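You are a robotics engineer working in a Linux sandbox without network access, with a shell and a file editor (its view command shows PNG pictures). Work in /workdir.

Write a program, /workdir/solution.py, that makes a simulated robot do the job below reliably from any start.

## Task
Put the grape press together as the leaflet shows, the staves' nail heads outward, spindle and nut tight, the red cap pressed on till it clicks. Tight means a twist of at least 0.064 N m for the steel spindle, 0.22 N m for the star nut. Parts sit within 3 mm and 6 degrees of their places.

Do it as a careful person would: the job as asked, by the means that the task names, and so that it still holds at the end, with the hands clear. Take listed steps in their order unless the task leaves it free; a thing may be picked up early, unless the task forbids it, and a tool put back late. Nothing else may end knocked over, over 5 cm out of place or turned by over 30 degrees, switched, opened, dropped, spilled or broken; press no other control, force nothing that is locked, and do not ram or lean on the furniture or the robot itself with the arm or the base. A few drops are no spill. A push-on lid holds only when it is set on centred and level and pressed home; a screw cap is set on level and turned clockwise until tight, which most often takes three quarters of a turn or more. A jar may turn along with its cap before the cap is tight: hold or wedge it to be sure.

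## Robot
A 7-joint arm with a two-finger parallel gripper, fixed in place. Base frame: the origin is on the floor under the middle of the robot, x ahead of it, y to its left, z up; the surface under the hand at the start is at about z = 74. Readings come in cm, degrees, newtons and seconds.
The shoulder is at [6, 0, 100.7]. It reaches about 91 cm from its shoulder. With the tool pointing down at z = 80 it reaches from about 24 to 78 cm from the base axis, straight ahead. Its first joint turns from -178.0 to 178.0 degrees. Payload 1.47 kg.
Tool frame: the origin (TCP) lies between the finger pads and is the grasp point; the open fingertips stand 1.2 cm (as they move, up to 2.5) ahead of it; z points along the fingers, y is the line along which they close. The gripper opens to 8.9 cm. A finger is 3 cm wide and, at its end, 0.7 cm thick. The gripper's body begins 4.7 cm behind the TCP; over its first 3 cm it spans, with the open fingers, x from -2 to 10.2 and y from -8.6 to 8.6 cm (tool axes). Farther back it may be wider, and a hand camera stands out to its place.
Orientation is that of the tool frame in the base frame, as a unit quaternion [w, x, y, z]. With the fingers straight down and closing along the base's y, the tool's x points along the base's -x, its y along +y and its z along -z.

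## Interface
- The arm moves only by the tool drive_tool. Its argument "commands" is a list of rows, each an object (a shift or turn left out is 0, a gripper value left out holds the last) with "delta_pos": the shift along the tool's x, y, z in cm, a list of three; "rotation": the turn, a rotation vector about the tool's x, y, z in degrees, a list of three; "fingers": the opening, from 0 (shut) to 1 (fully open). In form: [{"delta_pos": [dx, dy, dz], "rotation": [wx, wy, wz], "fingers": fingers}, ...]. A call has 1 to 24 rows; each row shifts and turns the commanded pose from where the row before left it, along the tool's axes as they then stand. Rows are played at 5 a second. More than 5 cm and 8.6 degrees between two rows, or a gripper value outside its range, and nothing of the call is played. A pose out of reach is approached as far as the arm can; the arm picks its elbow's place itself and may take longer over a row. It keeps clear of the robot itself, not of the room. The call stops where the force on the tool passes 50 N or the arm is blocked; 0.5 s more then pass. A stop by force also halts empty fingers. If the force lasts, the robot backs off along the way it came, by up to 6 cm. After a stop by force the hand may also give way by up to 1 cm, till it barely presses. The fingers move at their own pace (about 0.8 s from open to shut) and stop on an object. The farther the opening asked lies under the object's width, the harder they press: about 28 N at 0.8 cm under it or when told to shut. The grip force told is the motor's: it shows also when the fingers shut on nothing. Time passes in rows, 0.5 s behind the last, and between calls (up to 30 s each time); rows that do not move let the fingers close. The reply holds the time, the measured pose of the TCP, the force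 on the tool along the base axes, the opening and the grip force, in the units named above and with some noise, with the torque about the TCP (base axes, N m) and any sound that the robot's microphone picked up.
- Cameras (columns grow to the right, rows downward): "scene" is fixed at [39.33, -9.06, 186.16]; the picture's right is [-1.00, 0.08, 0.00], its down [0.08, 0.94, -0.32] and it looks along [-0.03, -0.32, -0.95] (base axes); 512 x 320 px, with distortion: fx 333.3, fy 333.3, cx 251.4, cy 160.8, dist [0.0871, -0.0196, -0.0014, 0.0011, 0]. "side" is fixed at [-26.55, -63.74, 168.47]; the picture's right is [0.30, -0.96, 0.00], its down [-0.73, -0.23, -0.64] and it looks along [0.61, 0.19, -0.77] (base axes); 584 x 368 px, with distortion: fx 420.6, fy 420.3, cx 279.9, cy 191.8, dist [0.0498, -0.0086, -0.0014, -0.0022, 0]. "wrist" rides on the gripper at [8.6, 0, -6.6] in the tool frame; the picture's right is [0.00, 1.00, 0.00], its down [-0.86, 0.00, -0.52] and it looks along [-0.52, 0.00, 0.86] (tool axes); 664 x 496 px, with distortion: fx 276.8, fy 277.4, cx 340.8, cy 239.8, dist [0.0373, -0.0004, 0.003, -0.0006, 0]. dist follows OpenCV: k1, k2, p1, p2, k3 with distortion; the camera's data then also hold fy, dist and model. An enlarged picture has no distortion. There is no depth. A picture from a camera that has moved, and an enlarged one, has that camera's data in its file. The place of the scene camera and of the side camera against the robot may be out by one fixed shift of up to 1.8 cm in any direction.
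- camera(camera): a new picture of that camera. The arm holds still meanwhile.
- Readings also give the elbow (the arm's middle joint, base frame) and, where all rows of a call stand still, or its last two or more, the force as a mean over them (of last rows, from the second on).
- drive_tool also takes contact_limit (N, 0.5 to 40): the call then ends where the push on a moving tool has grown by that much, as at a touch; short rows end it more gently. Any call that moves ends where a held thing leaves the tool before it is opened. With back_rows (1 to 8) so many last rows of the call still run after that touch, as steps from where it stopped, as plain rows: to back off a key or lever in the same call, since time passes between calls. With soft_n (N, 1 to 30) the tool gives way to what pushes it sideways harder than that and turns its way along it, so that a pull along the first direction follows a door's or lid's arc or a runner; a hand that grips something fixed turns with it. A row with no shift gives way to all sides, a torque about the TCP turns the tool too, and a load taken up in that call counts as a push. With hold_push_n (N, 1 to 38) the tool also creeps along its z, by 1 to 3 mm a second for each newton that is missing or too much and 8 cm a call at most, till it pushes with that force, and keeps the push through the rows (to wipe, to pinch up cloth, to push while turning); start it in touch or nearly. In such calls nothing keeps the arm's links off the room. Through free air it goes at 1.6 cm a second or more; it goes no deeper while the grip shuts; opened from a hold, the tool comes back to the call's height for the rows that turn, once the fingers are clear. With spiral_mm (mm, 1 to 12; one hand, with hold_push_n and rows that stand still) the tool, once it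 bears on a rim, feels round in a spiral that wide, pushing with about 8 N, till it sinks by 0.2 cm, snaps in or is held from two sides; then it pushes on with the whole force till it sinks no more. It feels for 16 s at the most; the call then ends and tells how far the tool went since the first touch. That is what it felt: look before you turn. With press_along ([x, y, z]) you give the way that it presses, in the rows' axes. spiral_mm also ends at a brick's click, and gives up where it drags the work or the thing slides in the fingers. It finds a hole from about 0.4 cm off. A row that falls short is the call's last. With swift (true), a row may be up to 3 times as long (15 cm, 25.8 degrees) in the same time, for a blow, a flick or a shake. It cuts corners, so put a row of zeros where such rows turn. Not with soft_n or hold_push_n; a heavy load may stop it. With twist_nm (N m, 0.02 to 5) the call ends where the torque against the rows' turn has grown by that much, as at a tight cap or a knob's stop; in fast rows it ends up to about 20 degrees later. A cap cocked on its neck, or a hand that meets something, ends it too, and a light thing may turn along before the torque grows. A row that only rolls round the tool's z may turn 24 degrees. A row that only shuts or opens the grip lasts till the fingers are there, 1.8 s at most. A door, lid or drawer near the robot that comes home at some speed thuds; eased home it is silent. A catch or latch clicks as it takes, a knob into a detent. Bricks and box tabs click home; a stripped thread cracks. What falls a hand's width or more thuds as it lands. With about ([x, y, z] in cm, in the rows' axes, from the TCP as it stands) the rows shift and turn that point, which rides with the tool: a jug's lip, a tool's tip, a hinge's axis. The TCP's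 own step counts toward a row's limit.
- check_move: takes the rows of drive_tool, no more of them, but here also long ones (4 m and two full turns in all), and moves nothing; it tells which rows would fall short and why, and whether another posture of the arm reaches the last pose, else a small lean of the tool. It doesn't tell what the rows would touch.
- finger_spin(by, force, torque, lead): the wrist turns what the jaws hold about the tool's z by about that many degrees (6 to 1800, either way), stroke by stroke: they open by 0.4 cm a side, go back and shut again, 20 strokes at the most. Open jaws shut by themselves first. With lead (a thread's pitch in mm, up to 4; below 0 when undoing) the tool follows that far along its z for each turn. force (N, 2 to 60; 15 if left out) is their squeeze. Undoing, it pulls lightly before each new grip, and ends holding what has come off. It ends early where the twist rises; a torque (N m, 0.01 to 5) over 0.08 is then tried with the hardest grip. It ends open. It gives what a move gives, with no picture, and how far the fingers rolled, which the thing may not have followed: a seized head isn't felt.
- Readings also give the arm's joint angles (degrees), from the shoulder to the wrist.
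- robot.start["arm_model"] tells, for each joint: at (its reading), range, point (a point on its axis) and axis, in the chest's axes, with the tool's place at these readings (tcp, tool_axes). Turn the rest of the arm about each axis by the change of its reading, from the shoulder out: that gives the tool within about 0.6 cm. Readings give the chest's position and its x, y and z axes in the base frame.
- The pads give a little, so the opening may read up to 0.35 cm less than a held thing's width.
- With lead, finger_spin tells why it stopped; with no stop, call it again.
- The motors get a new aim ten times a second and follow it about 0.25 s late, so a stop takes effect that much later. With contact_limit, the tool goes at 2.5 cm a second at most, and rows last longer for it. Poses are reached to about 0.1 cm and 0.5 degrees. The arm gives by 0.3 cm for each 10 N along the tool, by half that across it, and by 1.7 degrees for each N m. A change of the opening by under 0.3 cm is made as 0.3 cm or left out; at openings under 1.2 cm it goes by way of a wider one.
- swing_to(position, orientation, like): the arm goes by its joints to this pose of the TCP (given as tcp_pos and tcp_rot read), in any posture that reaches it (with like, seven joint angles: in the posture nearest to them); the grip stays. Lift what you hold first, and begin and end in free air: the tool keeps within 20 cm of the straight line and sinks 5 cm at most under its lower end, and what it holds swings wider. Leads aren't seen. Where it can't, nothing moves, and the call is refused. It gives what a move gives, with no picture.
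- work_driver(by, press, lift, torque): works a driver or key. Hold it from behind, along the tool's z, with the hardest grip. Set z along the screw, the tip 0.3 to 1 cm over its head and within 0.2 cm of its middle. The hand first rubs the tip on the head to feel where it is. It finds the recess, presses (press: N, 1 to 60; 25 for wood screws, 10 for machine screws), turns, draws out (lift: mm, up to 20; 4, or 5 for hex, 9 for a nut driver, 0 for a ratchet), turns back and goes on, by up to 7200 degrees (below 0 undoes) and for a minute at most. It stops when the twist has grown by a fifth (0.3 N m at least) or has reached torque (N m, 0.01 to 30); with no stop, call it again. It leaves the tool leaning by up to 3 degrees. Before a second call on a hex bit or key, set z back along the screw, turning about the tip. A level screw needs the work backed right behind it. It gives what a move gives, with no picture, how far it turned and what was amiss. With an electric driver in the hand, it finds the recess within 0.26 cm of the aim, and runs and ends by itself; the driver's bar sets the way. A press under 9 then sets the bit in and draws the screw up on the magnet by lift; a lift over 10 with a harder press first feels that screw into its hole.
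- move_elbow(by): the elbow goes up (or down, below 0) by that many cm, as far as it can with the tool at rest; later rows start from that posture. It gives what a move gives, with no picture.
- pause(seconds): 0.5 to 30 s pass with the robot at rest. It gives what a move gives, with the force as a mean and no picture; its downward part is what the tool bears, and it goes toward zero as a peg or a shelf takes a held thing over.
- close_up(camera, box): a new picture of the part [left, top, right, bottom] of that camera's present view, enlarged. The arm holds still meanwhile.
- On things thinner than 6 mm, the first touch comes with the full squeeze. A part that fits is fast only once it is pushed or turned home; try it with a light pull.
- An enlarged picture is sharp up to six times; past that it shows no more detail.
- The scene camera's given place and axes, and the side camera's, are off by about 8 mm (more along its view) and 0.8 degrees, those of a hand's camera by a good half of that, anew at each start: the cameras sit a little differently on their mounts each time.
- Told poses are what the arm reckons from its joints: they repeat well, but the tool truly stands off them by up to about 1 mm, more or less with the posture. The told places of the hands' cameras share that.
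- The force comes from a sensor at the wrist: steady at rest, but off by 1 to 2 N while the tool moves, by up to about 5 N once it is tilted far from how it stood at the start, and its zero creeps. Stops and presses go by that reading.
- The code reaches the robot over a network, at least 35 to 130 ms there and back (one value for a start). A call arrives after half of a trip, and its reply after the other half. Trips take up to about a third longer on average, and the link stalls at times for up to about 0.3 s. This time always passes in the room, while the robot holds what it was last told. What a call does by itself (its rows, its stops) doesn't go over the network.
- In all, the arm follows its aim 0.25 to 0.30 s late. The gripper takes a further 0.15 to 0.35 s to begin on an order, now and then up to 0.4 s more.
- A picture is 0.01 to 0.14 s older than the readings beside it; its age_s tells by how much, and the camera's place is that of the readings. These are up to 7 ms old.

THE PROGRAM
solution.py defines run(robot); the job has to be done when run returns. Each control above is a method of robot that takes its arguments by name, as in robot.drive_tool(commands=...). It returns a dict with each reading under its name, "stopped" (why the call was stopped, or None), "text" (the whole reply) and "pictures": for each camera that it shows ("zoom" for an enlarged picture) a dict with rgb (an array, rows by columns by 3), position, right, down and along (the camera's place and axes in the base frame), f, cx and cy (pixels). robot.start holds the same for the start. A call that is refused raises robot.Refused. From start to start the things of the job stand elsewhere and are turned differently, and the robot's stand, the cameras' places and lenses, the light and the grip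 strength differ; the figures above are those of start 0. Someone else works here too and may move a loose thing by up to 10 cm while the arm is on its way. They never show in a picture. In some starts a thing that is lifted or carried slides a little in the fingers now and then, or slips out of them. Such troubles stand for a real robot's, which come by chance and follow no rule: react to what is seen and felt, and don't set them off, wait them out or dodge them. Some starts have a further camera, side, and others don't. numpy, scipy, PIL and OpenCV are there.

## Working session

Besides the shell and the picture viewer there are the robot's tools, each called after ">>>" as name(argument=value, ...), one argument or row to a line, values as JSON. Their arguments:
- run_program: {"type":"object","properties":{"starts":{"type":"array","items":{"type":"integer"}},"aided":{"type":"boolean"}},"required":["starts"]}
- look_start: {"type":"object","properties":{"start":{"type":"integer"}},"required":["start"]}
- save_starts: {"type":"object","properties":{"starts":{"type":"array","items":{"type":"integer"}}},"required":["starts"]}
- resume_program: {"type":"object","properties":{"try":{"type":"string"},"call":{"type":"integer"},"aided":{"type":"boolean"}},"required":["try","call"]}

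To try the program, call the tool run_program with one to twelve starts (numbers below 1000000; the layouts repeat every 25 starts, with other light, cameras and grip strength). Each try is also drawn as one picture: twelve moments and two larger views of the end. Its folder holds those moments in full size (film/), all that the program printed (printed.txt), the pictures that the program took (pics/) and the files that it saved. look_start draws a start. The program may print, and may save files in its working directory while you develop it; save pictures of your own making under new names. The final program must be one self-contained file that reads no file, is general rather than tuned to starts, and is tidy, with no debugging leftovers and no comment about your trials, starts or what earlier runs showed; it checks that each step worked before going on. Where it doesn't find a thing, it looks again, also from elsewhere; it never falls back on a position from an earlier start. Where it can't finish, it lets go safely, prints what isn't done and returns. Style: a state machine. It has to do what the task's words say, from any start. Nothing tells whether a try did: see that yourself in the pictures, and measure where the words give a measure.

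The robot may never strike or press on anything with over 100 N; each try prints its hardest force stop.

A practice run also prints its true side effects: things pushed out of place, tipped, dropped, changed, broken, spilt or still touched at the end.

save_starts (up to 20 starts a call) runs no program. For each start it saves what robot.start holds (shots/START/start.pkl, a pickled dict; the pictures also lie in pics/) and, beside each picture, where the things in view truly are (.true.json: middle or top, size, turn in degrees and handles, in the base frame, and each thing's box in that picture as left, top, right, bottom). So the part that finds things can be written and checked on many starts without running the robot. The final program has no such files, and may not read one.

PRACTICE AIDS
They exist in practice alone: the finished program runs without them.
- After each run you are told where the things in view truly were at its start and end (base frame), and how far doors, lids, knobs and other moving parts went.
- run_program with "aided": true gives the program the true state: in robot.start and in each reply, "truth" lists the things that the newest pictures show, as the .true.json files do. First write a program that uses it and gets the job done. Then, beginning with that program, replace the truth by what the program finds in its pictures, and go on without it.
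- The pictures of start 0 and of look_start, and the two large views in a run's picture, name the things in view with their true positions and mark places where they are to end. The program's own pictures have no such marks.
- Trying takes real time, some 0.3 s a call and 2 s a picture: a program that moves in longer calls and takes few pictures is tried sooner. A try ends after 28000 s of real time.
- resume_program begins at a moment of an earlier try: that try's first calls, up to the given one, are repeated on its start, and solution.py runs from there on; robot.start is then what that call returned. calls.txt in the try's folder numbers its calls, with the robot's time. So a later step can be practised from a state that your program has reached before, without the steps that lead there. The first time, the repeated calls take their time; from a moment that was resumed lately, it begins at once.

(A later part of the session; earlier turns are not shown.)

```bash
cd /workdir/dev && ls && cat build.sh && wc -l p*.py && diff -r /workdir/dev_bak11 /workdir/dev --include='p*.py' 2>/dev/null | head -5; for f in p*.py; do diff /workdir/dev_bak11/$f $f; done
```

```text
build.sh
cases.py
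dv.py
e1.py
e10.py
e11.py
e12.py
e13.py
e14.py
e15.py
e16.py
e17.py
e18.py
e19.py
e2.py
e20.py
e21.py
e22.py
e23.py
e24.py
e25.py
e26.py
e27.py
e3.py
e4.py
e5.py
e6.py
e7.py
e8.py
e9.py
ed.py
endm.py
ev.py
ev2.py
lay.py
lb.py
lg.py
lib0.py
lib1.py
look.sh
m1.py
m2.py
m3.py
m4.py
m5.py
m6.py
m7.py
m8.py
m9.py
mont.py
p0_head.py
p1_mesh.py
p2_parts.py
p3_view.py
p4_search.py
p5_arm.py
p6_world.py
p7_eyes.py
p8_job.py
pv.py
seq.py
sh.py
st.py
t1.py
t10.py
t11.py
t12.py
t13.py
t14.py
t15.py
t16.py
t17.py
t18.py
t19.py
t2.py
t20.py
t21.py
t22.py
t23.py
t24.py
t25.py
t26.py
t27.py
t28.py
t29.py
t3.py
t30.py
t31.py
t32.py
t33.py
t34.py
t35.py
t36.py
t37.py
t38.py
t39.py
t4.py
t40.py
t41.py
t42.py
t43.py
t44.py
t45.py
t46.py
t47.py
t48.py
t49.py
t5.py
t50.py
t51.py
t52.py
t53.py
t54.py
t55.py
t56.py
t57.py
t58.py
t59.py
t6.py
t60.py
t61.py
t62.py
t63.py
t64.py
t65.py
t66.py
t67.py
t68.py
t7.py
t8.py
t9.py
z_dev.py
#!/bin/bash
cd /workdir/dev
if [ "$1" = final ]; then cat p[0-9]_*.py > ../solution.py; else cat p[0-9]_*.py > ../solution.py; sed "s/__STOP__/${1:-None}/; s/__SCRIPT__/${2:-None}/" z_dev.py >> ../solution.py; fi
python -m py_compile ../solution.py && wc -l ../solution.py
    73 p0_head.py
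   111 p1_mesh.py
   221 p2_parts.py
   151 p3_view.py
   309 p4_search.py
   219 p5_arm.py
   375 p6_world.py
   165 p7_eyes.py
   794 p8_job.py
    11 pv.py
  2429 total
152,153c152,154
<         if share < (0.55 if in_doubt else 0.35):
<             down, best = -pads[2, :3] * (1, 0, 1), share
---
>         trusted = 0.65 if kind is not SPINDLE else 0.55 if in_doubt else 0.35  # bright steel mirrors what is round it
>         if share < trusted:
>             down, best = -pads[2, :3] * (1, 0, 1), share * (1.0 if in_doubt else 1.2)
91c91
<         self.aside, self.free_force = np.zeros(2), np.zeros(3)
---
>         self.above, self.aside, self.free_force = 0.0, np.zeros(2), np.zeros(3)
484a485,489
>     def swerve(self, height):
>         """How far aside of its seat the load keeps at a height above it, along the base's x and y."""
>         low, high = np.array(self.seat.swerve) @ (self.seat.frame @ self.place)[:2, :2].T
>         return low + (high - low) * ramp(height, 2.6, 5.5)
> 
489,490c494,495
<         above = max(world.lift(leave, arm.width, world.points(), arm.load), seat.mouth + 2) + 3 * self.plan.loose
<         eyes.travel(shift(z=above) @ leave)
---
>         self.above = max(world.lift(leave, arm.width, world.points(), arm.load), seat.mouth + 2) + 3 * self.plan.loose
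>         eyes.travel(shift(z=self.above) @ leave)
513d517
<         low, high = np.array(seat.swerve) @ (seat.frame @ self.place)[:2, :2].T
516c520
<             return shift(*self.aside + low + (high - low) * ramp(height, 2.6, 5.5), height) @ leave
---
>             return shift(*self.aside + self.swerve(height), height) @ leave
544c548
<             raise Trouble(f"the {seat.kind.name} does not go in")
---
>             return self.withdraw
552c556,565
<         arm.line(shift(z=1) @ arm.aim, step=0.5)
---
>         return self.withdraw
> 
>     def withdraw(self):
>         """Takes the load back up the way it came, so that it catches under nothing."""
>         arm = self.arm
>         start = (arm.aim - self.seated_tool())[2, 3]
>         arm.follow([shift(*self.swerve(start + up) - self.swerve(start), up) @ arm.aim
>                     for up in np.arange(0.5, max(self.above - start, 1.1), 0.5)])
>         if self.tries == len(PROBES):
>             raise Trouble(f"the {self.seat.kind.name} does not go in")
```

View /workdir/tmp/end0.png

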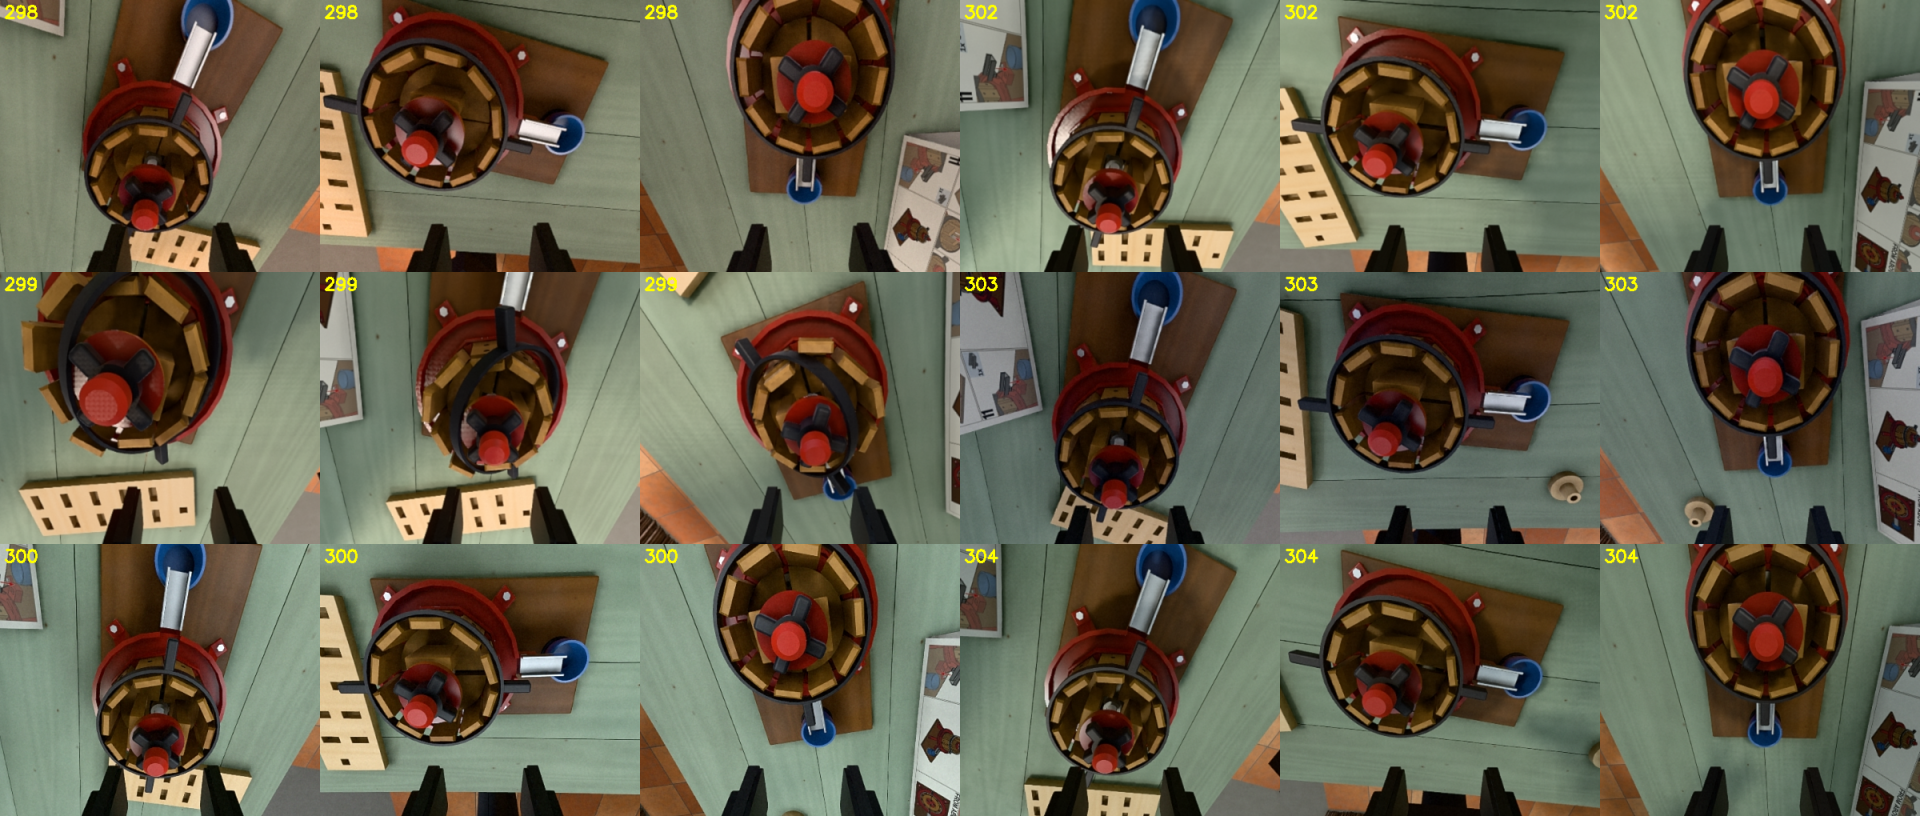

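View /workdir/tmp/end1.png

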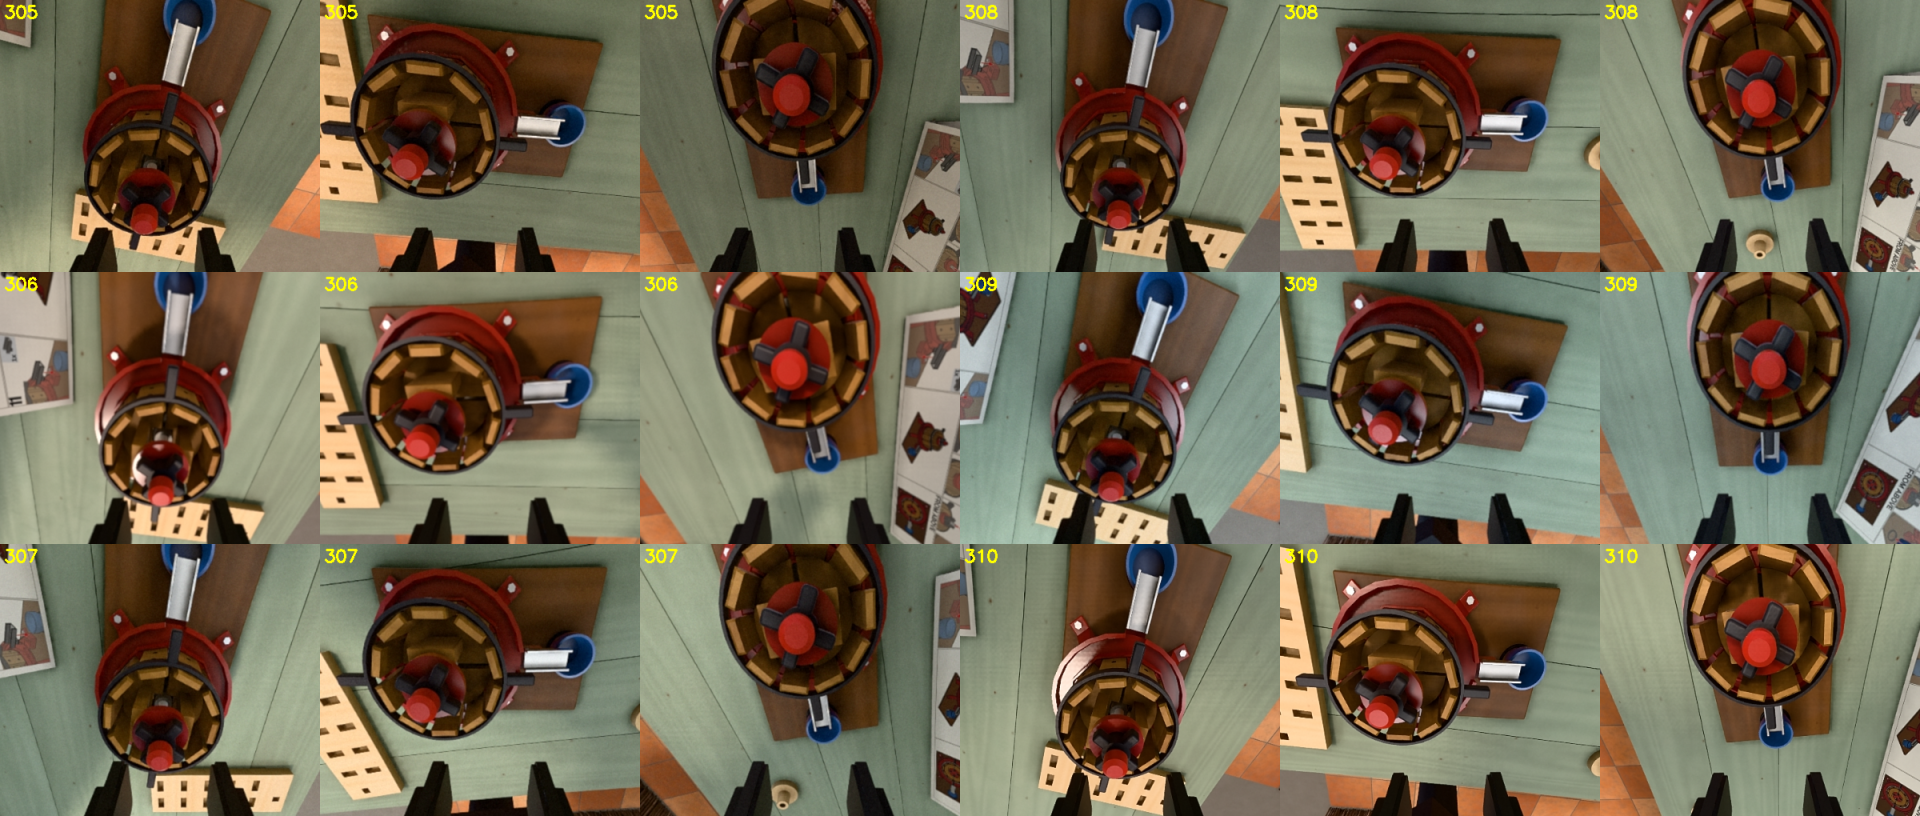

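```bash
cd /workdir/dev && cat p8_job.py | sed -n 1,420p
```

```text
# ---------------------------------------------------------------- the job

TOUCH = 4.0
GIVE = 0.015
EASY_REACH = 61.0
PATIENCE = 8
NUT_TWIST = 0.32
PROBES = np.array([(0, 0), (0, 0), (0.14, 0), (-0.14, 0), (0, 0.14), (0, -0.14), (0.25, 0.1), (-0.25, 0.1)])
STUBBY = (GRID, PLATE, NUT, CAP, SPOUT)
ANGULAR = (STAVE, BOARD, NUT, SPOUT)


def likes(kind, T):
    """The poses in which a thing looks the same; of a round thing on its side, those with a nearly level x axis."""
    if kind.round and 10 < tilt_of(T) < 170:
        level_x = np.degrees(np.arctan2(-T[2, 0], T[2, 1]))
        return [T @ turn(z=level_x + slant) @ S for S in kind.same[::9] for slant in (0, -7, 7, -14, 14)]
    return [T @ S for S in kind.same]


class Seat:
    """Where a kind of thing can go: poses in the frame of a base, or on the table.

    Lowered there, the thing can first touch `mouth` above, and is in once it is less than `play` above.
    The hand may let go up to `drop` above. A fastened thing ends `travel` lower. `swerve` is how far
    the thing keeps along its own x and y, low down and high up, to pass what is in its way.
    """

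    def __init__(self, kind, base, places, mouth, play=0.3, drop=0.0, travel=0.0, swerve=((0, 0), (0, 0)), roll=0.0):
        self.kind, self.base, self.places, self.mouth, self.play = kind, base, places, mouth, play
        self.drop, self.travel, self.swerve, self.roll = drop, travel, swerve, roll

    @property
    def frame(self):
        return np.eye(4) if self.base is None else self.base.pose

    def station(self, world, thing, grips):
        poses = [T for place in self.places for T in likes(self.kind, self.frame @ place)]
        lean = 70 if self.base is not world.pan else 25 if self.kind is SPINDLE else 46
        return Station(world, thing, poses, grips, self.drop, self.roll, lean)

    def holds(self, thing):
        """Whether a thing is in this seat, or on its thread."""
        _, angle, goal = self.kind.offset(thing.pose, self.frame @ self.places[0])
        x, y, z = thing.middle - apply(goal, self.kind.centre)
        askew = tilt_of(thing.pose) if self.travel else angle
        return np.hypot(x, y) < 0.3 and -self.travel - 0.5 < z < 0.3 and askew < 5


def on_table(kind, places):
    """A seat on the bare table, where the first touch is the end of the way."""
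    return Seat(kind, None, places, 0.5, play=2.0)


def leaflet_steps(world):
    """The seats on the press in the leaflet's order; of the staves and the boards, the farther ones first."""
    pan = world.pan

    def far_first(places):
        return sorted(places, key=lambda T: -world.chain.distance(pan.pose @ T @ shift(y=2)))

    return [Seat(SPINDLE, pan, [shift(z=6.95)], 0.1, travel=0.9, roll=-90),
            Seat(GRID, pan, [shift(z=7.0)], 14.25, drop=3.0),
            *(Seat(STAVE, pan, [T], 1.6, drop=1.15)
              for T in far_first([turn(z=18 + 36 * k) @ flat(5.78, 0, 7.0, 90) for k in range(10)])),
            Seat(HOOP, pan, [shift(z=14.2)], 1.6),
            *(Seat(BOARD, pan, [T], 7.2, play=1.1, swerve=((0, 0.12), (0, -0.3)))
              for T in far_first([flat(0, 0, 8.6, 0), flat(0, 0, 8.6, 180)])),
            Seat(PLATE, pan, [shift(z=16.6)], 4.65),
            Seat(NUT, pan, [shift(z=18.63)], 2.62, travel=1.03, roll=-90),
            Seat(CAP, pan, [shift(z=20.37)], 0.88, travel=0.12),
            Seat(CUP, pan, [shift(15.97, 0, 1.08)], 0.6),
            Seat(SPOUT, pan, [shift(10.5, 0, 6.25)], 1.55, swerve=((0, 0), (0.6, 0)))]


class Job:
    """The state machine. Each state is a method that returns the next state, or None at the end."""

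    def __init__(self, robot):
        self.arm = Arm(robot)
        self.world = World(self.arm.chain)
        self.eyes = Eyes(self.arm, self.world)
        scene = robot.start["pictures"]["scene"]
        eye, along = np.array(scene["position"]), np.array(scene["along"])
        self.bearing = self.arm.chain.polar(shift(*eye + along * (TABLE - eye[2]) / along[2]) @ DOWN)[0]
        self.front = self.arm.chain.from_polar(self.bearing, 46, TABLE)[:3, 3]
        self.views, self.steps, self.done, self.amiss, self.restart = [], None, [], [], self.survey
        self.thing = self.seat = self.origin = self.plan = self.place = self.lost = self.examined = None
        self.above, self.aside, self.free_force = 0.0, np.zeros(2), np.zeros(3)
        self.setbacks = self.tries = self.moves = 0

    def run(self):
        state = self.survey
        while state:
            try:
                state = state()
            except (Trouble, self.arm.robot.Refused) as trouble:
                state = self.troubled(state, trouble)

    # ---- getting to know the table

    def survey(self):
        """Finds the press and the leaflet."""
        arm, world = self.arm, self.world
        arm.line(shift(z=max(TABLE + 38 - arm.aim[2, 3], 0)) @ arm.aim)
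        arm.roll(-arm.joints[6])
        arm.raise_elbow()
        self.views = self.eyes.overview(self.bearing, ROUND_FAR + (ROUND_WIDE if self.setbacks else ()))
        world.outline = table_outline(self.views)
        pan = None if world.outline is None else self.eyes.search(world.pan, self.views)
        if pan is None:
            raise Trouble("the press is not to be seen")
        world.pan.put(flat(*pan[:2, 3], TABLE, yaw_of(pan)))
        world.leaflet.put(find_leaflet(self.views, world.pan.pose, self.bearing))
        return self.calibrate

    def calibrate(self):
        """Measures how the camera sits on the hand, by looking at the pan from all sides."""
        arm, world = self.arm, self.world
        bearing, distance = arm.chain.polar(world.pan.pose @ DOWN)[:2]
        for back, height, lean, roll in ((3, 26.5, 0, 100), (5, 20, 12, 0), (3, 26.5, 0, -100)):
            self.eyes.travel(arm.chain.from_polar(bearing, min(distance, 60) - back, TABLE + height, lean, 0, roll))
            self.views.append(self.eyes.look())
        self.align()
        return self.gauge if distance < 73 else self.identify

    def align(self):
        measured = calibrate(self.views, self.world.pan.pose)
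        if measured is None:
            raise Trouble("the pictures of the pan do not agree")
        self.arm.mount = measured[0]
        self.world.pan.put(measured[1])
        for view in self.views:
            view.cam = view.tool @ self.arm.mount

    def gauge(self):
        """Touches the pan's floor lightly with the shut fingers, to learn how high the hand truly stands."""
        arm = self.arm
        bearing, distance = arm.chain.polar(self.world.pan.pose @ DOWN)[:2]
        nearer = np.clip(distance - 68, 0, 2.5)
        floor = arm.chain.from_polar(bearing, distance - nearer, TABLE + 7.0 + tip(0), 0, 0, -90)
        arm.fingers(0)
        self.eyes.travel(shift(z=3) @ floor)
        touched = arm.line(shift(z=0.8) @ floor, step=0.5, contact_limit=TOUCH) or arm.line(
            shift(z=-1.2) @ floor, step=0.17, contact_limit=TOUCH)
        arm.line(shift(z=-0.2) @ arm.aim)
        excess = arm.tool[2, 3] - floor[2, 3]
        if not touched or abs(excess) > 0.8:
            raise Trouble("the pan's floor is not felt where it is seen")
        arm.excess += excess
        arm.line(shift(z=4) @ floor, step=1.5)
        arm.settle()
        arm.fingers(FULL_OPENING)
        arm.line(arm.chain.from_polar(bearing, min(distance, 60) - 3, TABLE + 26.5, 0, 0, -90))
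        for view in self.views:
            view.tool = shift(z=-excess) @ view.tool
        self.align()
        return self.identify

    def identify(self):
        """Finds the rack, the stand and the loose parts, the large ones first."""
        world, eyes = self.world, self.eyes
        self.views = [classify(view, eyes.tone) for view in self.views[:-3]] + eyes.overview(self.bearing, ROUND_NEAR)
        world.outline = table_outline(self.views)
        world.leaflet.put(find_leaflet(self.views, world.pan.pose, self.bearing))
        for thing in [world.rack, *world.large, world.stand, *world.small]:
            thing.put(eyes.search(thing, self.views, None if thing.kind is SPOUT else 1))
            if thing is world.rack and thing.local is not None:
                for stave, slot in zip(world.staves, SLOTS):
                    stave.put(thing.pose @ slot, thing)
            if thing is world.stand and thing.local is not None:
                world.spindle.put(thing.pose @ shift(z=0.8), thing)
        if world.rack.local is None or world.stand.local is None:
            raise Trouble("the rack or the spindle's stand is not to be seen")
        self.steps, self.restart, self.setbacks = leaflet_steps(world), self.choose, 0
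        return self.choose

    # ---- what to do next

    def choose(self):
        """Decides whether to go on, and with what."""
        if len(self.done) == len(self.steps):
            return self.review
        self.moves += 1
        if self.moves > 8 * PATIENCE or self.setbacks > PATIENCE:
            return self.let_go
        if self.lost:
            self.thing, self.lost.hint = self.lost, self.lost.middle
            return self.find
        return self.next_step if self.done else self.arrange

    def arrange(self):
        """Sees to it that all parts are known, the press is in easy reach and nothing will be shut in behind it."""
        world = self.world
        self.thing = next((thing for thing in world.parts if thing.local is None and thing.failures < 2), None)
        if self.thing:
            return self.find
        if world.chain.distance(world.pan.pose) > EASY_REACH + 2.5:
            return self.make_room
        self.thing = self.shut_in()
        return self.put_aside(self.front) if self.thing else self.next_step

    def next_step(self):
        """Picks the leaflet's next seat and a thing for it."""
        self.seat = self.steps[len(self.done)]
        spare = [thing for thing in self.world.parts if thing.kind is self.seat.kind and thing not in self.done]
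        self.thing = thing = min(spare, key=self.turn_of)
        if thing.local is None:
            return self.find
        return self.examine if thing.doubtful else self.resume if self.seat.holds(thing) else self.prepare

    def turn_of(self, thing):
        """Orders like parts: one that is lost or lies on the press, then those with least trouble, strays first."""
        world = self.world
        if thing.local is None:
            return thing.failures > 1, thing.failures, False, 0
        on_press = np.linalg.norm((thing.middle - world.pan.pose[:3, 3])[:2]) < 9 and thing.middle[2] > TABLE + 6
        return not on_press, thing.failures, thing.base is not None, world.chain.distance(thing.pose)

    def shut_in(self):
        """A loose part behind the press that the hand could no longer get at when its turn comes, or None."""
        world = self.world
        bearing, distance = world.chain.polar(world.pan.pose @ DOWN)[:2]
        for thing in world.known(world.pan, world.leaflet, world.rack, world.stand):
            way, far = world.chain.polar(shift(*thing.middle) @ DOWN)[:2]
            if thing.base is None and thing.failures < 3 and far > distance and abs(way - bearing) < 22:
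                earlier = list(takewhile(lambda seat: seat.kind is not thing.kind, self.steps))
                built_in = [part for part in world.parts if any(part.kind is seat.kind for seat in earlier)]
                press = [apply(seat.frame @ shift(z=1) @ seat.places[0], seat.kind.dots) for seat in earlier]
                station = Station(world, thing, likes(thing.kind, thing.pose), thing.kind.grips)
                station.points = summits(np.vstack([world.dots(thing, *built_in), *press]))
                if not any(station.best(g) for g in range(len(station.grips))):
                    return thing
        return None

    def resume(self):
        """Goes on with a thing that is already in its seat."""
        seat, thing = self.seat, self.thing
        goal = seat.frame @ seat.places[0]
        self.place = seat.places[0] @ turn(z=yaw_of(inv(goal) @ thing.pose) if thing.kind is NUT else 0)
        sunk = max(goal[2, 3] - thing.pose[2, 3], 0) if seat.travel else 0.0
        thing.put(shift(z=-sunk) @ seat.frame @ self.place, seat.base)
        return self.fasten if seat.travel else self.check

    def make_room(self):
        """The press stands too far off: plans to slide it nearer, and first puts aside what is in its way."""
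        world, pan = self.world, self.world.pan.pose
        toward = flat(0, 0, 0, yaw_of(inv(pan)) + world.chain.polar(pan @ DOWN)[0] + 180)
        board, options = rect(-9.93, 19.74, -9.76, 9.76), []
        for aside in range(-40, 41, 10):
            ends = [shift(*apply(toward @ turn(z=aside), (length, 0, 0))) for length in np.arange(1, 16, 0.25)]
            end = next((T for T in ends if world.chain.distance(pan @ T) < EASY_REACH), ends[-1])
            hulls = [cv2.convexHull(np.float32(np.vstack([board, board + T[:2, 3]]))) for T in (np.eye(4), end)]

            def blocks(thing):
                P = summits(apply(inv(pan) @ thing.pose, thing.kind.dots), 0.8)[:, :2]
                now, then = (np.array([-cv2.pointPolygonTest(hull, p, True) for p in P.tolist()]) for hull in hulls)
                return (then < np.minimum(now - 0.1, 0.6 if thing is world.rack else 1.5)).any()

            blocking = [thing for thing in world.known(world.pan) if thing.base is None and blocks(thing)]
            if all(thing in world.parts for thing in blocking):
                options.append((4 * len(blocking) + np.linalg.norm(end[:2, 3]) + 50 * (end is ends[-1]), end, blocking))
        if not options:
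            raise Trouble("the press is out of reach and hemmed in")
        _, end, blocking = min(options, key=lambda option: option[0])
        if not blocking:
            self.thing, self.seat = world.pan, Seat(PAN, None, [pan @ end], 0)
            return self.prepare
        self.thing = blocking[0]
        swept = [apply(pan @ shift(*end[:3, 3] * u), PAN.dots) for u in (0.5, 1.0, 1.3)]
        return self.put_aside(self.thing.middle, swept)

    def put_aside(self, near, avoid=()):
        """The state that goes on with moving the thing to a free spot near a place."""
        thing = self.thing
        if thing.doubtful:
            return self.examine
        spots = self.world.free_spots(thing, thing.kind.rests[0], near, avoid)
        self.seat = on_table(thing.kind, [T for spot in spots for T in spot])
        return self.prepare

    def find(self):
        """Looks for a thing that is not where it was: near that place first, then over the whole table."""
        world, eyes, thing = self.world, self.eyes, self.thing
        self.arm.fingers(FULL_OPENING)
        for near, stops in ((thing.hint, None), (None, ROUND_FAR + ROUND_NEAR), (None, ROUND_WIDE)):
            if stops or near is not None:
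                views = eyes.overview(self.bearing, stops) if stops else eyes.inspect(near, away=22)
                T = eyes.search(thing, views, None if thing in world.parts else 1, near)
                if T is None and thing in world.parts:
                    search = eyes.searcher(thing, views)
                    T = eyes.make_out(thing, search, eyes.seeds(thing, search, near)[:3])
                if T is not None:
                    thing.put(T)
                    thing.doubtful, self.lost = thing in world.parts, None
                    return self.choose
        thing.barren = []
        raise Trouble(f"the {thing.kind.name} is not to be seen")

    def examine(self):
        """Makes out from near by how a thing lies."""
        eyes, thing, place = self.eyes, self.thing, self.thing.middle
        self.arm.fingers(FULL_OPENING)
        views = eyes.inspect(place, np.array([-80, 0, 80]) + (0, 35, -35)[self.setbacks % 3], 11)
        for base in (self.world.rack, self.world.pan):
            if np.linalg.norm((base.middle - place)[:2]) < 18:
                eyes.follow(base, views)
        if thing.failures:
            eyes.refresh(views, place, thing, *self.done)
        thing.put(eyes.make_out(thing, eyes.searcher(thing, views), [place]))
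        thing.doubtful, self.examined = False, thing
        if thing.local is None:
            thing.lose(place)
        return self.choose

    def prepare(self):
        """Chooses a grip; if none works both at the thing and at its seat, a place to set it down between."""
        world, thing, seat = self.world, self.thing, self.seat
        grips = thing.kind.grips
        if not seat.places:
            raise Trouble("there is no free place on the table")
        source = Station(world, thing, likes(thing.kind, thing.pose), grips)
        self.plan = choose_grip(source, seat.station(world, thing, grips))
        if self.plan is None and thing is not world.pan:
            self.seat, self.plan = self.detour(source)
        if self.plan is None:
            others = any(other.kind is thing.kind and not other.failures
                         for other in world.parts if other not in (thing, *self.done))
            if others or thing is world.pan:
                raise Trouble(f"there is no way to grip the {thing.kind.name} yet")
            return self.drag if thing is self.examined else self.examine
        self.place, self.tries = inv(self.seat.frame) @ self.plan.target, 0
        self.arm.heard.clear()
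        return self.approach

    def stopovers(self):
        """Seats in which the thing could wait: a free slot of the rack, the stand, or a free place on the table."""
        world, thing, kind = self.world, self.thing, self.thing.kind
        if kind is STAVE:
            P = world.points(thing, world.rack)[:, :2]
            free = [S for S in SLOTS if np.linalg.norm(P - (world.rack.pose @ S)[:2, 3], axis=1).min() > 2]
            for S in sorted(free, key=lambda S: world.chain.distance(world.rack.pose @ S)):
                yield Seat(kind, world.rack, [S, S @ turn(z=180)], 1.25, drop=0.85)
        if kind is SPINDLE:
            yield Seat(kind, world.stand, [shift(z=0.8)], 3.75)
        for rest in kind.rests[kind is SPINDLE:]:
            for spot in world.free_spots(thing, rest, self.front):
                for k in range(0, len(spot), 3):
                    yield on_table(kind, spot[k:k + 3])

    def first_leg(self, source, stops, breadth):
        """The easiest stopover, with the plan to get there, of those from which the seat is the fewest moves away."""
        world, thing, kind = self.world, self.thing, self.thing.kind
        goals, reached = [(0.0, self.seat.station(world, thing, kind.grips))], set()
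        while goals and any(source.best(g) for g in range(len(kind.grips))):
            linked, options = [], []
            for stop in [stop for stop in stops if stop not in reached]:
                links = [(cost + link.cost, link) for cost, goal in goals[:breadth]
                         for link in [choose_grip(stops[stop], goal)] if link]
                if links:
                    cost, link = min(links, key=lambda f: f[0])
                    poses = likes(kind, link.source) + kind.slanted(link.source)
                    linked.append((cost, Station(world, thing, poses, kind.grips)))
                    reached.add(stop)
                    plan = choose_grip(source, linked[-1][1])
                    if plan:
                        options.append((cost + plan.cost + 2 * (stop.base is None), stop, plan))
            if options:
                return min(options, key=lambda option: option[0])[1:]
            goals = sorted(linked, key=lambda f: f[0])
        return None

    def detour(self, source):
        """A stopover and the plan to get there: on a sure way to the seat, or else anywhere with a grip askew."""
        world, thing, kind = self.world, self.thing, self.thing.kind
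        stops = {stop: stop.station(world, thing, kind.grips) for stop in self.stopovers()}
        leg = self.first_leg(source, stops, 4) or self.first_leg(source, stops, 12)
        if leg is None and kind in ANGULAR and len(thing.makeshifts) % 2 == 0:
            loose = Station(world, thing, [thing.pose], loosened(kind.grips))
            for stop in [stop for stop in stops if stop.base is None]:
                plan = choose_grip(loose, Station(world, thing, stops[stop].poses, loose.grips, lean=50))
                if plan:
                    thing.makeshifts.append((thing.middle, np.zeros(3)))
                    return stop, plan
        return leg or (self.seat, None)

    def drag(self):
        """No grip fits where the thing lies: draws it into the open with the shut fingertips."""
        arm, thing = self.arm, self.thing
        press, way = len(thing.makeshifts) < 2 * PATIENCE and choose_drag(self.world, thing) or (None, np.zeros(3))
        thing.makeshifts.append((thing.middle, way))
        if press is None:
            thing.lose(thing.middle)
            raise Trouble(f"there is no way to get at the {thing.kind.name}")
        arm.fingers(0)
        self.eyes.travel(shift(z=0.8) @ press @ shift(z=-5))
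        if not arm.line(shift(z=0.8) @ press, step=0.6, contact_limit=TOUCH):
            arm.settle()
            push = float(np.clip(5 + arm.force[2], 1, 10))
            arm.line(shift(z=-0.7) @ press, step=0.17, contact_limit=TOUCH)
            start = arm.tool
            arm.line(start, shift(*way) @ start, step=0.35, contact_limit=15,
                     hold_push_n=push, press_along=(-start[2, :3]).tolist())
            thing.put(shift(*(arm.tool - start)[:2, 3]) @ thing.pose)
            arm.line(shift(z=max(start[2, 3] - arm.tool[2, 3], 0) + 0.8) @ arm.tool, step=1.0)
        arm.line(arm.aim @ shift(z=-5), step=1.5)
        thing.doubtful = True
        return self.choose

    # ---- taking a thing

    def approach(self):
        """Hovers over the thing and makes sure of its pose."""
        arm, world, eyes, thing, plan = self.arm, self.world, self.eyes, self.thing, self.plan
        arm.fingers(plan.opening)
        eyes.travel(world.hover(plan.take, plan.opening))
        views, before = [eyes.look()], thing.pose
        base = thing if thing is world.pan else thing.base
```

```bash
cd /workdir/dev && cat p8_job.py | sed -n 420,800p
```

```text
        base = thing if thing is world.pan else thing.base
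        if base and not eyes.follow(base, views):
            self.lost = base
            return self.choose
        if thing is not world.pan:
            sure = base or thing is self.examined
            sigma = (0.15, 0.15, 0.03, 1.5, 1.5, 1.5) if sure else (0.5, 0.5, 0.03, 0.2, 0.2, 4)
            T, share = eyes.refit(thing, views, sigma, FINE if sure else WIDE + FINE[-1:])
            if share < (0.6 if base is world.rack else 0.35):
                thing.hint, thing.doubtful = thing.middle, True
                if base is not world.rack:
                    thing.put(None)
                return self.choose
            thing.put(T, base)
        gap, angle, _ = thing.kind.offset(thing.pose, before)
        if gap > 0.6 or angle > 8:
            return self.choose
        plan.source = thing.kind.offset(plan.source, thing.pose)[2]
        plan.take = plan.source @ plan.grip
        return self.grasp

    def grasp(self):
        """Goes down gently, shuts the fingers and checks that they hold the right width."""
        arm, world, thing, plan = self.arm, self.world, self.thing, self.plan
        self.eyes.travel(shift(z=max(world.lift(plan.take, plan.opening, world.points()), 2.0)) @ plan.take)
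        stopped = arm.line(plan.take, step=0.6, contact_limit=TOUCH)
        if stopped and arm.tool[2, 3] > plan.take[2, 3] + 0.25:
            raise Trouble(f"the fingers met something on their way to the {thing.kind.name}")
        arm.fingers(plan.asked)
        if not plan.least < arm.width < plan.width + 0.35:
            arm.fingers(plan.opening)
            raise Trouble(f"the fingers missed the {thing.kind.name}")
        if thing is world.pan:
            return self.slide
        slip = (inv(arm.tool) @ plan.take)[:3, 3] * (1, 0, 1)
        arm.load = thing.kind, shift(*slip) @ inv(plan.grip)
        source = inv(thing.base.pose) @ plan.source if thing.base else plan.source
        self.origin = Seat(thing.kind, thing.base, [source], 3.75 if thing.base is world.stand else 1.25)
        thing.put(None)
        self.examined = None
        if arm.line(shift(z=2) @ arm.aim, step=0.7, contact_limit=15):
            raise Trouble(f"the {thing.kind.name} is caught")
        return self.carry

    def slide(self):
        """Draws the press nearer by its rim."""
        arm, pan, plan = self.arm, self.world.pan, self.plan
        start = arm.tool
        arm.line(shift(*plan.leave[:2, 3] - plan.take[:2, 3]) @ arm.aim, step=0.5, contact_limit=38)
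        arm.line(arm.tool)
        arm.fingers(plan.release)
        pan.put(shift(*arm.tool[:2, 3] - start[:2, 3]) @ pan.pose)
        arm.line(shift(z=4) @ arm.aim)
        arm.fingers(FULL_OPENING)
        if not self.eyes.follow(pan, self.eyes.inspect(pan.middle, (0,), 20), (1, 1, 0.03, 0.05, 0.05, 5)):
            self.lost = pan
        self.moves = 0
        return self.choose

    # ---- putting it in its seat

    def seated_tool(self):
        """The tool's pose when the load is in its seat."""
        return self.seat.frame @ self.place @ inv(self.arm.load[1])

    def swerve(self, height):
        """How far aside of its seat the load keeps at a height above it, along the base's x and y."""
        low, high = np.array(self.seat.swerve) @ (self.seat.frame @ self.place)[:2, :2].T
        return low + (high - low) * ramp(height, 2.6, 5.5)

    def carry(self):
        """Brings the load over its seat, and measures both it and the seat in one picture."""
        arm, world, eyes, seat = self.arm, self.world, self.eyes, self.seat
        leave = self.seated_tool()
        self.above = max(world.lift(leave, arm.width, world.points(), arm.load), seat.mouth + 2) + 3 * self.plan.loose
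        eyes.travel(shift(z=self.above) @ leave)
        view = eyes.look()
        if arm.width < self.plan.least:
            arm.load = None
            raise Dropped("it is no longer between the fingers")
        local = None if self.plan.loose else eyes.held(view, self.tries >= 2)
        if local is not None:
            arm.load = seat.kind, local
        if np.linalg.norm(rotvec(inv(leave) @ self.seated_tool())) > 10:
            return self.feel
        if seat.base and not eyes.follow(seat.base, [view]):
            self.lost = seat.base
            raise Trouble(f"the {seat.base.kind.name} is not where it was")
        self.free_force = arm.force
        self.aside = (seat.frame @ self.place)[:2, :2] @ PROBES[self.tries] * (seat.base is not None)
        return self.lower

    def lower(self):
        """Lowers the load, slowly where it enters and where it comes to rest, and gives way to what guides it."""
        arm, seat = self.arm, self.seat
        leave = self.seated_tool()
        short = min(rise(leave, hand_boxes(self.plan.release), self.world.points(), 0.1), seat.drop)
        end = short if short > 0.05 else -0.25 - seat.travel / 2

        def at(height):
            return shift(*self.aside + self.swerve(height), height) @ leave

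        heights = [arm.aim[2, 3] - leave[2, 3]]
        while heights[-1] > end:
            careful = -0.7 < heights[-1] - seat.mouth < 0.9 or heights[-1] < short + 0.7
            heights.append(max(heights[-1] - (0.17 if careful else 0.5), end))
        arm.line(at(heights[0]), step=1.0)
        stopped = arm.follow([at(height) for height in heights[1:]], contact_limit=TOUCH)
        reached = arm.tool[2, 3] - leave[2, 3]
        if stopped and seat.kind is SPINDLE and seat.base and 0.2 < reached - seat.mouth < 3:
            # a slide along its own length hardly shows in a picture, but it does in an early touch
            arm.load = SPINDLE, inv(arm.tool) @ shift(z=seat.mouth - reached) @ arm.tool @ arm.load[1]
            reached = seat.mouth
        if not stopped or reached < max(short + seat.play, seat.drop) or self.plan.loose:
            return self.start_thread if seat.kind is SPINDLE and seat.travel else self.release
        if reached < min(heights[0], seat.mouth) - 0.15:
            self.aside += (arm.tool - at(reached))[:2, 3] + GIVE * (arm.force - self.free_force)[:2]
            return self.lower
        return self.feel

    def feel(self):
        """The load bears on something: feels for the hole with a stubby thing, or looks again and tries aside."""
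        arm, seat = self.arm, self.seat
        leave = self.seated_tool()
        self.tries += 1
        if seat.base is None and self.tries > 2:
            return self.release
        if self.tries == len(PROBES):
            return self.withdraw
        if seat.base is self.world.stand and arm.tool[2, 3] - leave[2, 3] < seat.mouth - 0.7 and self.tries < 6:
            return self.stir
        if seat.kind in STUBBY and seat.base and self.tries % 2 and arm.tool[2, 3] - leave[2, 3] < seat.mouth + 0.5:
            arm.rest(3, hold_push_n=8, spiral_mm=4, press_along=(-arm.aim[2, :3]).tolist())
            if arm.tool[2, 3] - leave[2, 3] < seat.mouth - 0.3:
                self.aside = (arm.tool - leave)[:2, 3]
                return self.lower
        return self.withdraw

    def withdraw(self):
        """Takes the load back up the way it came, so that it catches under nothing."""
        arm = self.arm
        start = (arm.aim - self.seated_tool())[2, 3]
        arm.follow([shift(*self.swerve(start + up) - self.swerve(start), up) @ arm.aim
                    for up in np.arange(0.5, max(self.above - start, 1.1), 0.5)])
        if self.tries == len(PROBES):
            raise Trouble(f"the {self.seat.kind.name} does not go in")
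        return self.carry

    def stir(self):
        """The spindle's shoulder bears on the stand: narrowing circles of its stub draw the stand right under it."""
        arm = self.arm
        centre = shift(z=0.35) @ arm.tool
        spiral = [shift(*circle(r, 1, 30 * k)[0]) @ centre for k, r in enumerate(np.linspace(0.22, 0.08, 84))]
        arm.follow([centre, *spiral, centre])
        self.aside = (centre - self.seated_tool())[:2, 3]
        return self.lower

    def release(self):
        arm, seat = self.arm, self.seat
        arm.load = None
        self.thing.put(seat.frame @ self.place, seat.base)
        arm.fingers(self.plan.release)
        return self.fasten if seat.travel else self.check

    def check(self):
        """Backs off and sees whether the thing sits in its seat."""
        arm, world, eyes, thing, seat = self.arm, self.world, self.eyes, self.thing, self.seat
        thing.put(shift(z=-seat.travel) @ seat.frame @ self.place, seat.base)
        arm.line(shift(z=max(world.lift(arm.aim, arm.width, world.points()), 5)) @ arm.aim, step=1.5)
        if seat not in self.steps:
            thing.doubtful = True
            return self.choose
        if not self.sits(thing, [eyes.look()]) and not self.sits(thing, eyes.inspect(thing.middle)):
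            raise Trouble(f"the {thing.kind.name} does not sit in its place")
        self.done.append(thing)
        self.setbacks = self.moves = 0
        return self.choose

    def sits(self, thing, views):
        """Whether the pictures show a thing where it is taken to be."""
        if thing.base and not self.eyes.follow(thing.base, views):
            return False
        T, share = self.eyes.refit(thing, views, (0.08, 0.08, 0.4, 2, 2, 2), (0.5, 0.35) + FINE, frame=thing.pose)
        x, y, z = apply(T, thing.kind.centre) - thing.middle
        return share > 0.35 and np.hypot(x, y) < 0.3 and -0.5 < z < 0.33 and thing.kind.offset(T, thing.pose)[1] < 5

    # ---- fastening

    def fasten(self):
        return {SPINDLE: self.screw_spindle, NUT: self.screw_nut, CAP: self.press_cap}[self.seat.kind]

    def way_left(self):
        """How much farther the thing has to go down until it is fast."""
        return (self.thing.pose - self.seat.frame @ self.place)[2, 3] + self.seat.travel

    def start_thread(self):
        """Turns the spindle into the first of its thread, and tries it with a light pull."""
        arm = self.arm
        axis = shift(*apply(arm.tool @ arm.load[1], (0, 0, 0)))
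        start = shift(z=-0.1) @ arm.aim
        sweep = 200 if tilt_of(arm.aim) > 172 and arm.joints[6] < -55 else 90
        arm.follow([axis @ turn(z=-a) @ inv(axis) @ start for a in np.arange(0, sweep + 1, 7.5)], twist_nm=0.3)
        bearing = arm.aim
        arm.line(shift(z=0.2) @ bearing)
        stopped = arm.line(shift(z=1.1) @ bearing, step=0.12, contact_limit=5)
        if not stopped and arm.force[2] > self.free_force[2] - 5:
            return self.feel
        arm.line(bearing)
        return self.release

    def stroke(self, width, sink, twist):
        """Rolls back with open fingers, grips and turns three quarters. True if the twist ended it."""
        arm = self.arm
        arm.fingers(width + 1.1)
        arm.roll(-90 * np.floor((arm.chain.polar(arm.aim)[5] + 150) / 90))
        arm.raise_elbow()
        arm.fingers(width - 1.0)
        arm.rest(2)
        arm.line(shift(*GIVE * arm.force[:2]) @ arm.aim)
        by = 150 - arm.chain.polar(arm.aim)[5]
        return arm.roll(by, sink=sink * by / 360, twist_nm=twist) is not None

    def upright_over(self, local, width):
        """Brings the open hand, pointing straight down, to a pose in the frame of the thing."""
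        arm = self.arm
        goal = self.thing.pose @ local @ DOWN @ shift(z=-tip(width))
        rolls = [goal @ turn(z=a) for a in range(0, 360, 90)]
        goal = min(rolls, key=lambda T: abs(arm.chain.polar(T)[5] - arm.chain.polar(arm.aim)[5]))
        if tilt_of(arm.aim) < 178 or np.linalg.norm((goal - arm.aim)[:3, 3]) > 1.5:
            self.eyes.travel(shift(z=5) @ goal)
            if arm.line(goal, step=0.7, contact_limit=TOUCH):
                raise Trouble(f"the fingers met the {self.thing.kind.name}")

    def screw_spindle(self):
        arm = self.arm
        self.upright_over(shift(z=10.7), 1.2)
        home = arm.aim[2, 3] - self.way_left()
        for _ in range(12):
            twisted = self.stroke(1.2, 0.15, 0.07)
            if arm.aim[2, 3] < home + (0.3 if twisted else -0.1):
                break
        arm.fingers(2.4)
        arm.roll(-arm.chain.polar(arm.aim)[5])
        for _ in range(4):
            stopped = arm.read(arm.robot.finger_spin(by=720, force=20, torque=0.1, lead=1.5))
            arm.aim = arm.tool
            if stopped and "torque asked" in stopped:
                return self.check
        raise Trouble("the spindle does not come tight")

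    def screw_nut(self):
        arm = self.arm
        self.upright_over(shift(z=0.55), 5.4)
        lowest = arm.aim[2, 3] - self.way_left() - 0.1
        for _ in range(20):
            if self.stroke(5.4, 0.175 if arm.aim[2, 3] > lowest else 0, 0.13) and self.tighten():
                self.place = self.place @ turn(z=wrap(yaw_of(inv(self.thing.pose) @ arm.tool @ DOWN), 90))
                arm.fingers(6.5)
                return self.check
        raise Trouble("the star nut does not come tight")

    def tighten(self):
        """Turns the nut in small steps and reads the twist at rest. True once that is well over what is asked."""
        arm = self.arm
        arm.fingers(6.5)
        arm.roll(-90 * np.round(arm.chain.polar(arm.aim)[5] / 90))
        arm.rest(2)
        free = arm.twist
        arm.fingers(4.4)
        for step in range(40):
            arm.roll(2)
            twist = abs(arm.twist - free)
            if step >= 2 and twist > NUT_TWIST:
                return True
            if step >= 20 and twist < 0.06:
                break
        return False

    def press_cap(self):
        """Presses the cap with the shut fingertips, a little harder each time, until it clicks."""
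        arm = self.arm
        self.eyes.travel(shift(z=3) @ arm.aim)
        arm.fingers(0)
        top = shift(*apply(self.thing.pose, (0, 0, 1.8))) @ turn(z=yaw_of(arm.aim @ DOWN)) @ DOWN @ shift(z=-tip(0))
        self.eyes.travel(shift(z=1.5) @ top)
        arm.line(shift(z=-0.2) @ top, step=0.17, contact_limit=TOUCH)
        while (not arm.heard_click() and arm.force[2] < 45
               and arm.aim[2, 3] > top[2, 3] - 5.5 and arm.tool[2, 3] > top[2, 3] - 0.8):
            if arm.line(shift(*GIVE * arm.force[:2], -0.13) @ arm.aim):
                break
        arm.line(shift(z=2) @ top, step=0.5)
        arm.fingers(4)
        if not arm.heard_click():
            raise Trouble("the cap did not click")
        return self.check

    # ---- trouble, and the end

    def troubled(self, state, trouble):
        print(f"Trouble in '{state.__name__}': {trouble}")
        self.setbacks += 1
        if self.thing in self.world.parts and self.thing not in self.done:
            self.thing.doubtful = True
            self.thing.failures += not isinstance(trouble, Dropped)
        if state == self.grasp:
            self.world.snags.append(self.plan.take)
        if state == self.examine and self.thing.local is not None:
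            self.thing.lose(self.thing.middle)
        if state in (self.let_go, self.park):
            return self.park if state == self.let_go else self.report
        if self.setbacks > PATIENCE + 2:
            return self.let_go
        return self.trace_drop if isinstance(trouble, Dropped) else self.recover

    def recover(self):
        """Gets clear, and has a thing in the hand put back where it came from."""
        arm = self.arm
        if not arm.load and arm.reply["grip_force"] > 3:
            arm.fingers(arm.width + 1.2)
        if arm.twisted():
            arm.untwist()
        else:
            arm.back_off()
        if arm.load:
            self.seat, self.place, self.tries = self.origin, self.origin.places[0], 0
            self.plan.release = self.plan.opening
            return self.carry
        return self.let_go if self.setbacks > PATIENCE else self.restart

    def trace_drop(self):
        """A thing has left the hand: sees whether it fell into its seat or back into its old place."""
        arm, thing = self.arm, self.thing
        thing.hint, thing.barren = arm.tool[:3, 3] * (1, 1, 0) + (0, 0, TABLE), []
        arm.back_off()
        arm.fingers(self.plan.opening)
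        for seat, place in ((self.seat, self.place), (self.origin, self.origin.places[0])):
            thing.put(seat.frame @ place, seat.base)
            below = np.linalg.norm((thing.middle - thing.hint)[:2]) < 9
            if below and self.sits(thing, self.eyes.inspect(thing.middle)):
                return self.release if seat is self.seat else self.choose
        thing.put(None)
        return self.choose

    def review(self):
        """A last look at the parts that show on the finished press."""
        views = self.eyes.inspect(apply(self.world.pan.pose, (5, 0, 12)), (-80, 0, 80), 18)
        doubtful = [thing for thing in self.done
                    if thing.kind in (STAVE, HOOP, CAP, CUP, SPOUT) and not self.sits(thing, views)]
        self.amiss = [thing for thing in doubtful if not self.sits(thing, self.eyes.inspect(thing.middle))]
        return self.park

    def let_go(self):
        """Gives up. A thing in the hand is first lowered till it stands on what is under it."""
        arm = self.arm
        if arm.load:
            depth = apply(arm.tool @ arm.load[1], arm.load[0].dots)[:, 2].min() - TABLE + 0.3
            arm.line(shift(z=-depth) @ arm.aim, step=0.4, contact_limit=TOUCH)
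            arm.load = None
            arm.fingers(arm.width + 1.2)
            arm.line(shift(z=8) @ arm.aim, step=1.0)
        return self.park

    def park(self):
        arm = self.arm
        self.eyes.travel(arm.chain.from_polar(self.bearing, 45, TABLE + 36))
        return self.report

    def report(self):
        missing = [seat.kind.name for seat in self.steps[len(self.done):]] if self.steps else ["all of it"]
        missing += [f"{thing.kind.name} (not seen in its place at the end)" for thing in self.amiss]
        print("Not done: " + ", ".join(missing) if missing else "The press is put together.")


def run(robot):
    Job(robot).run()
```

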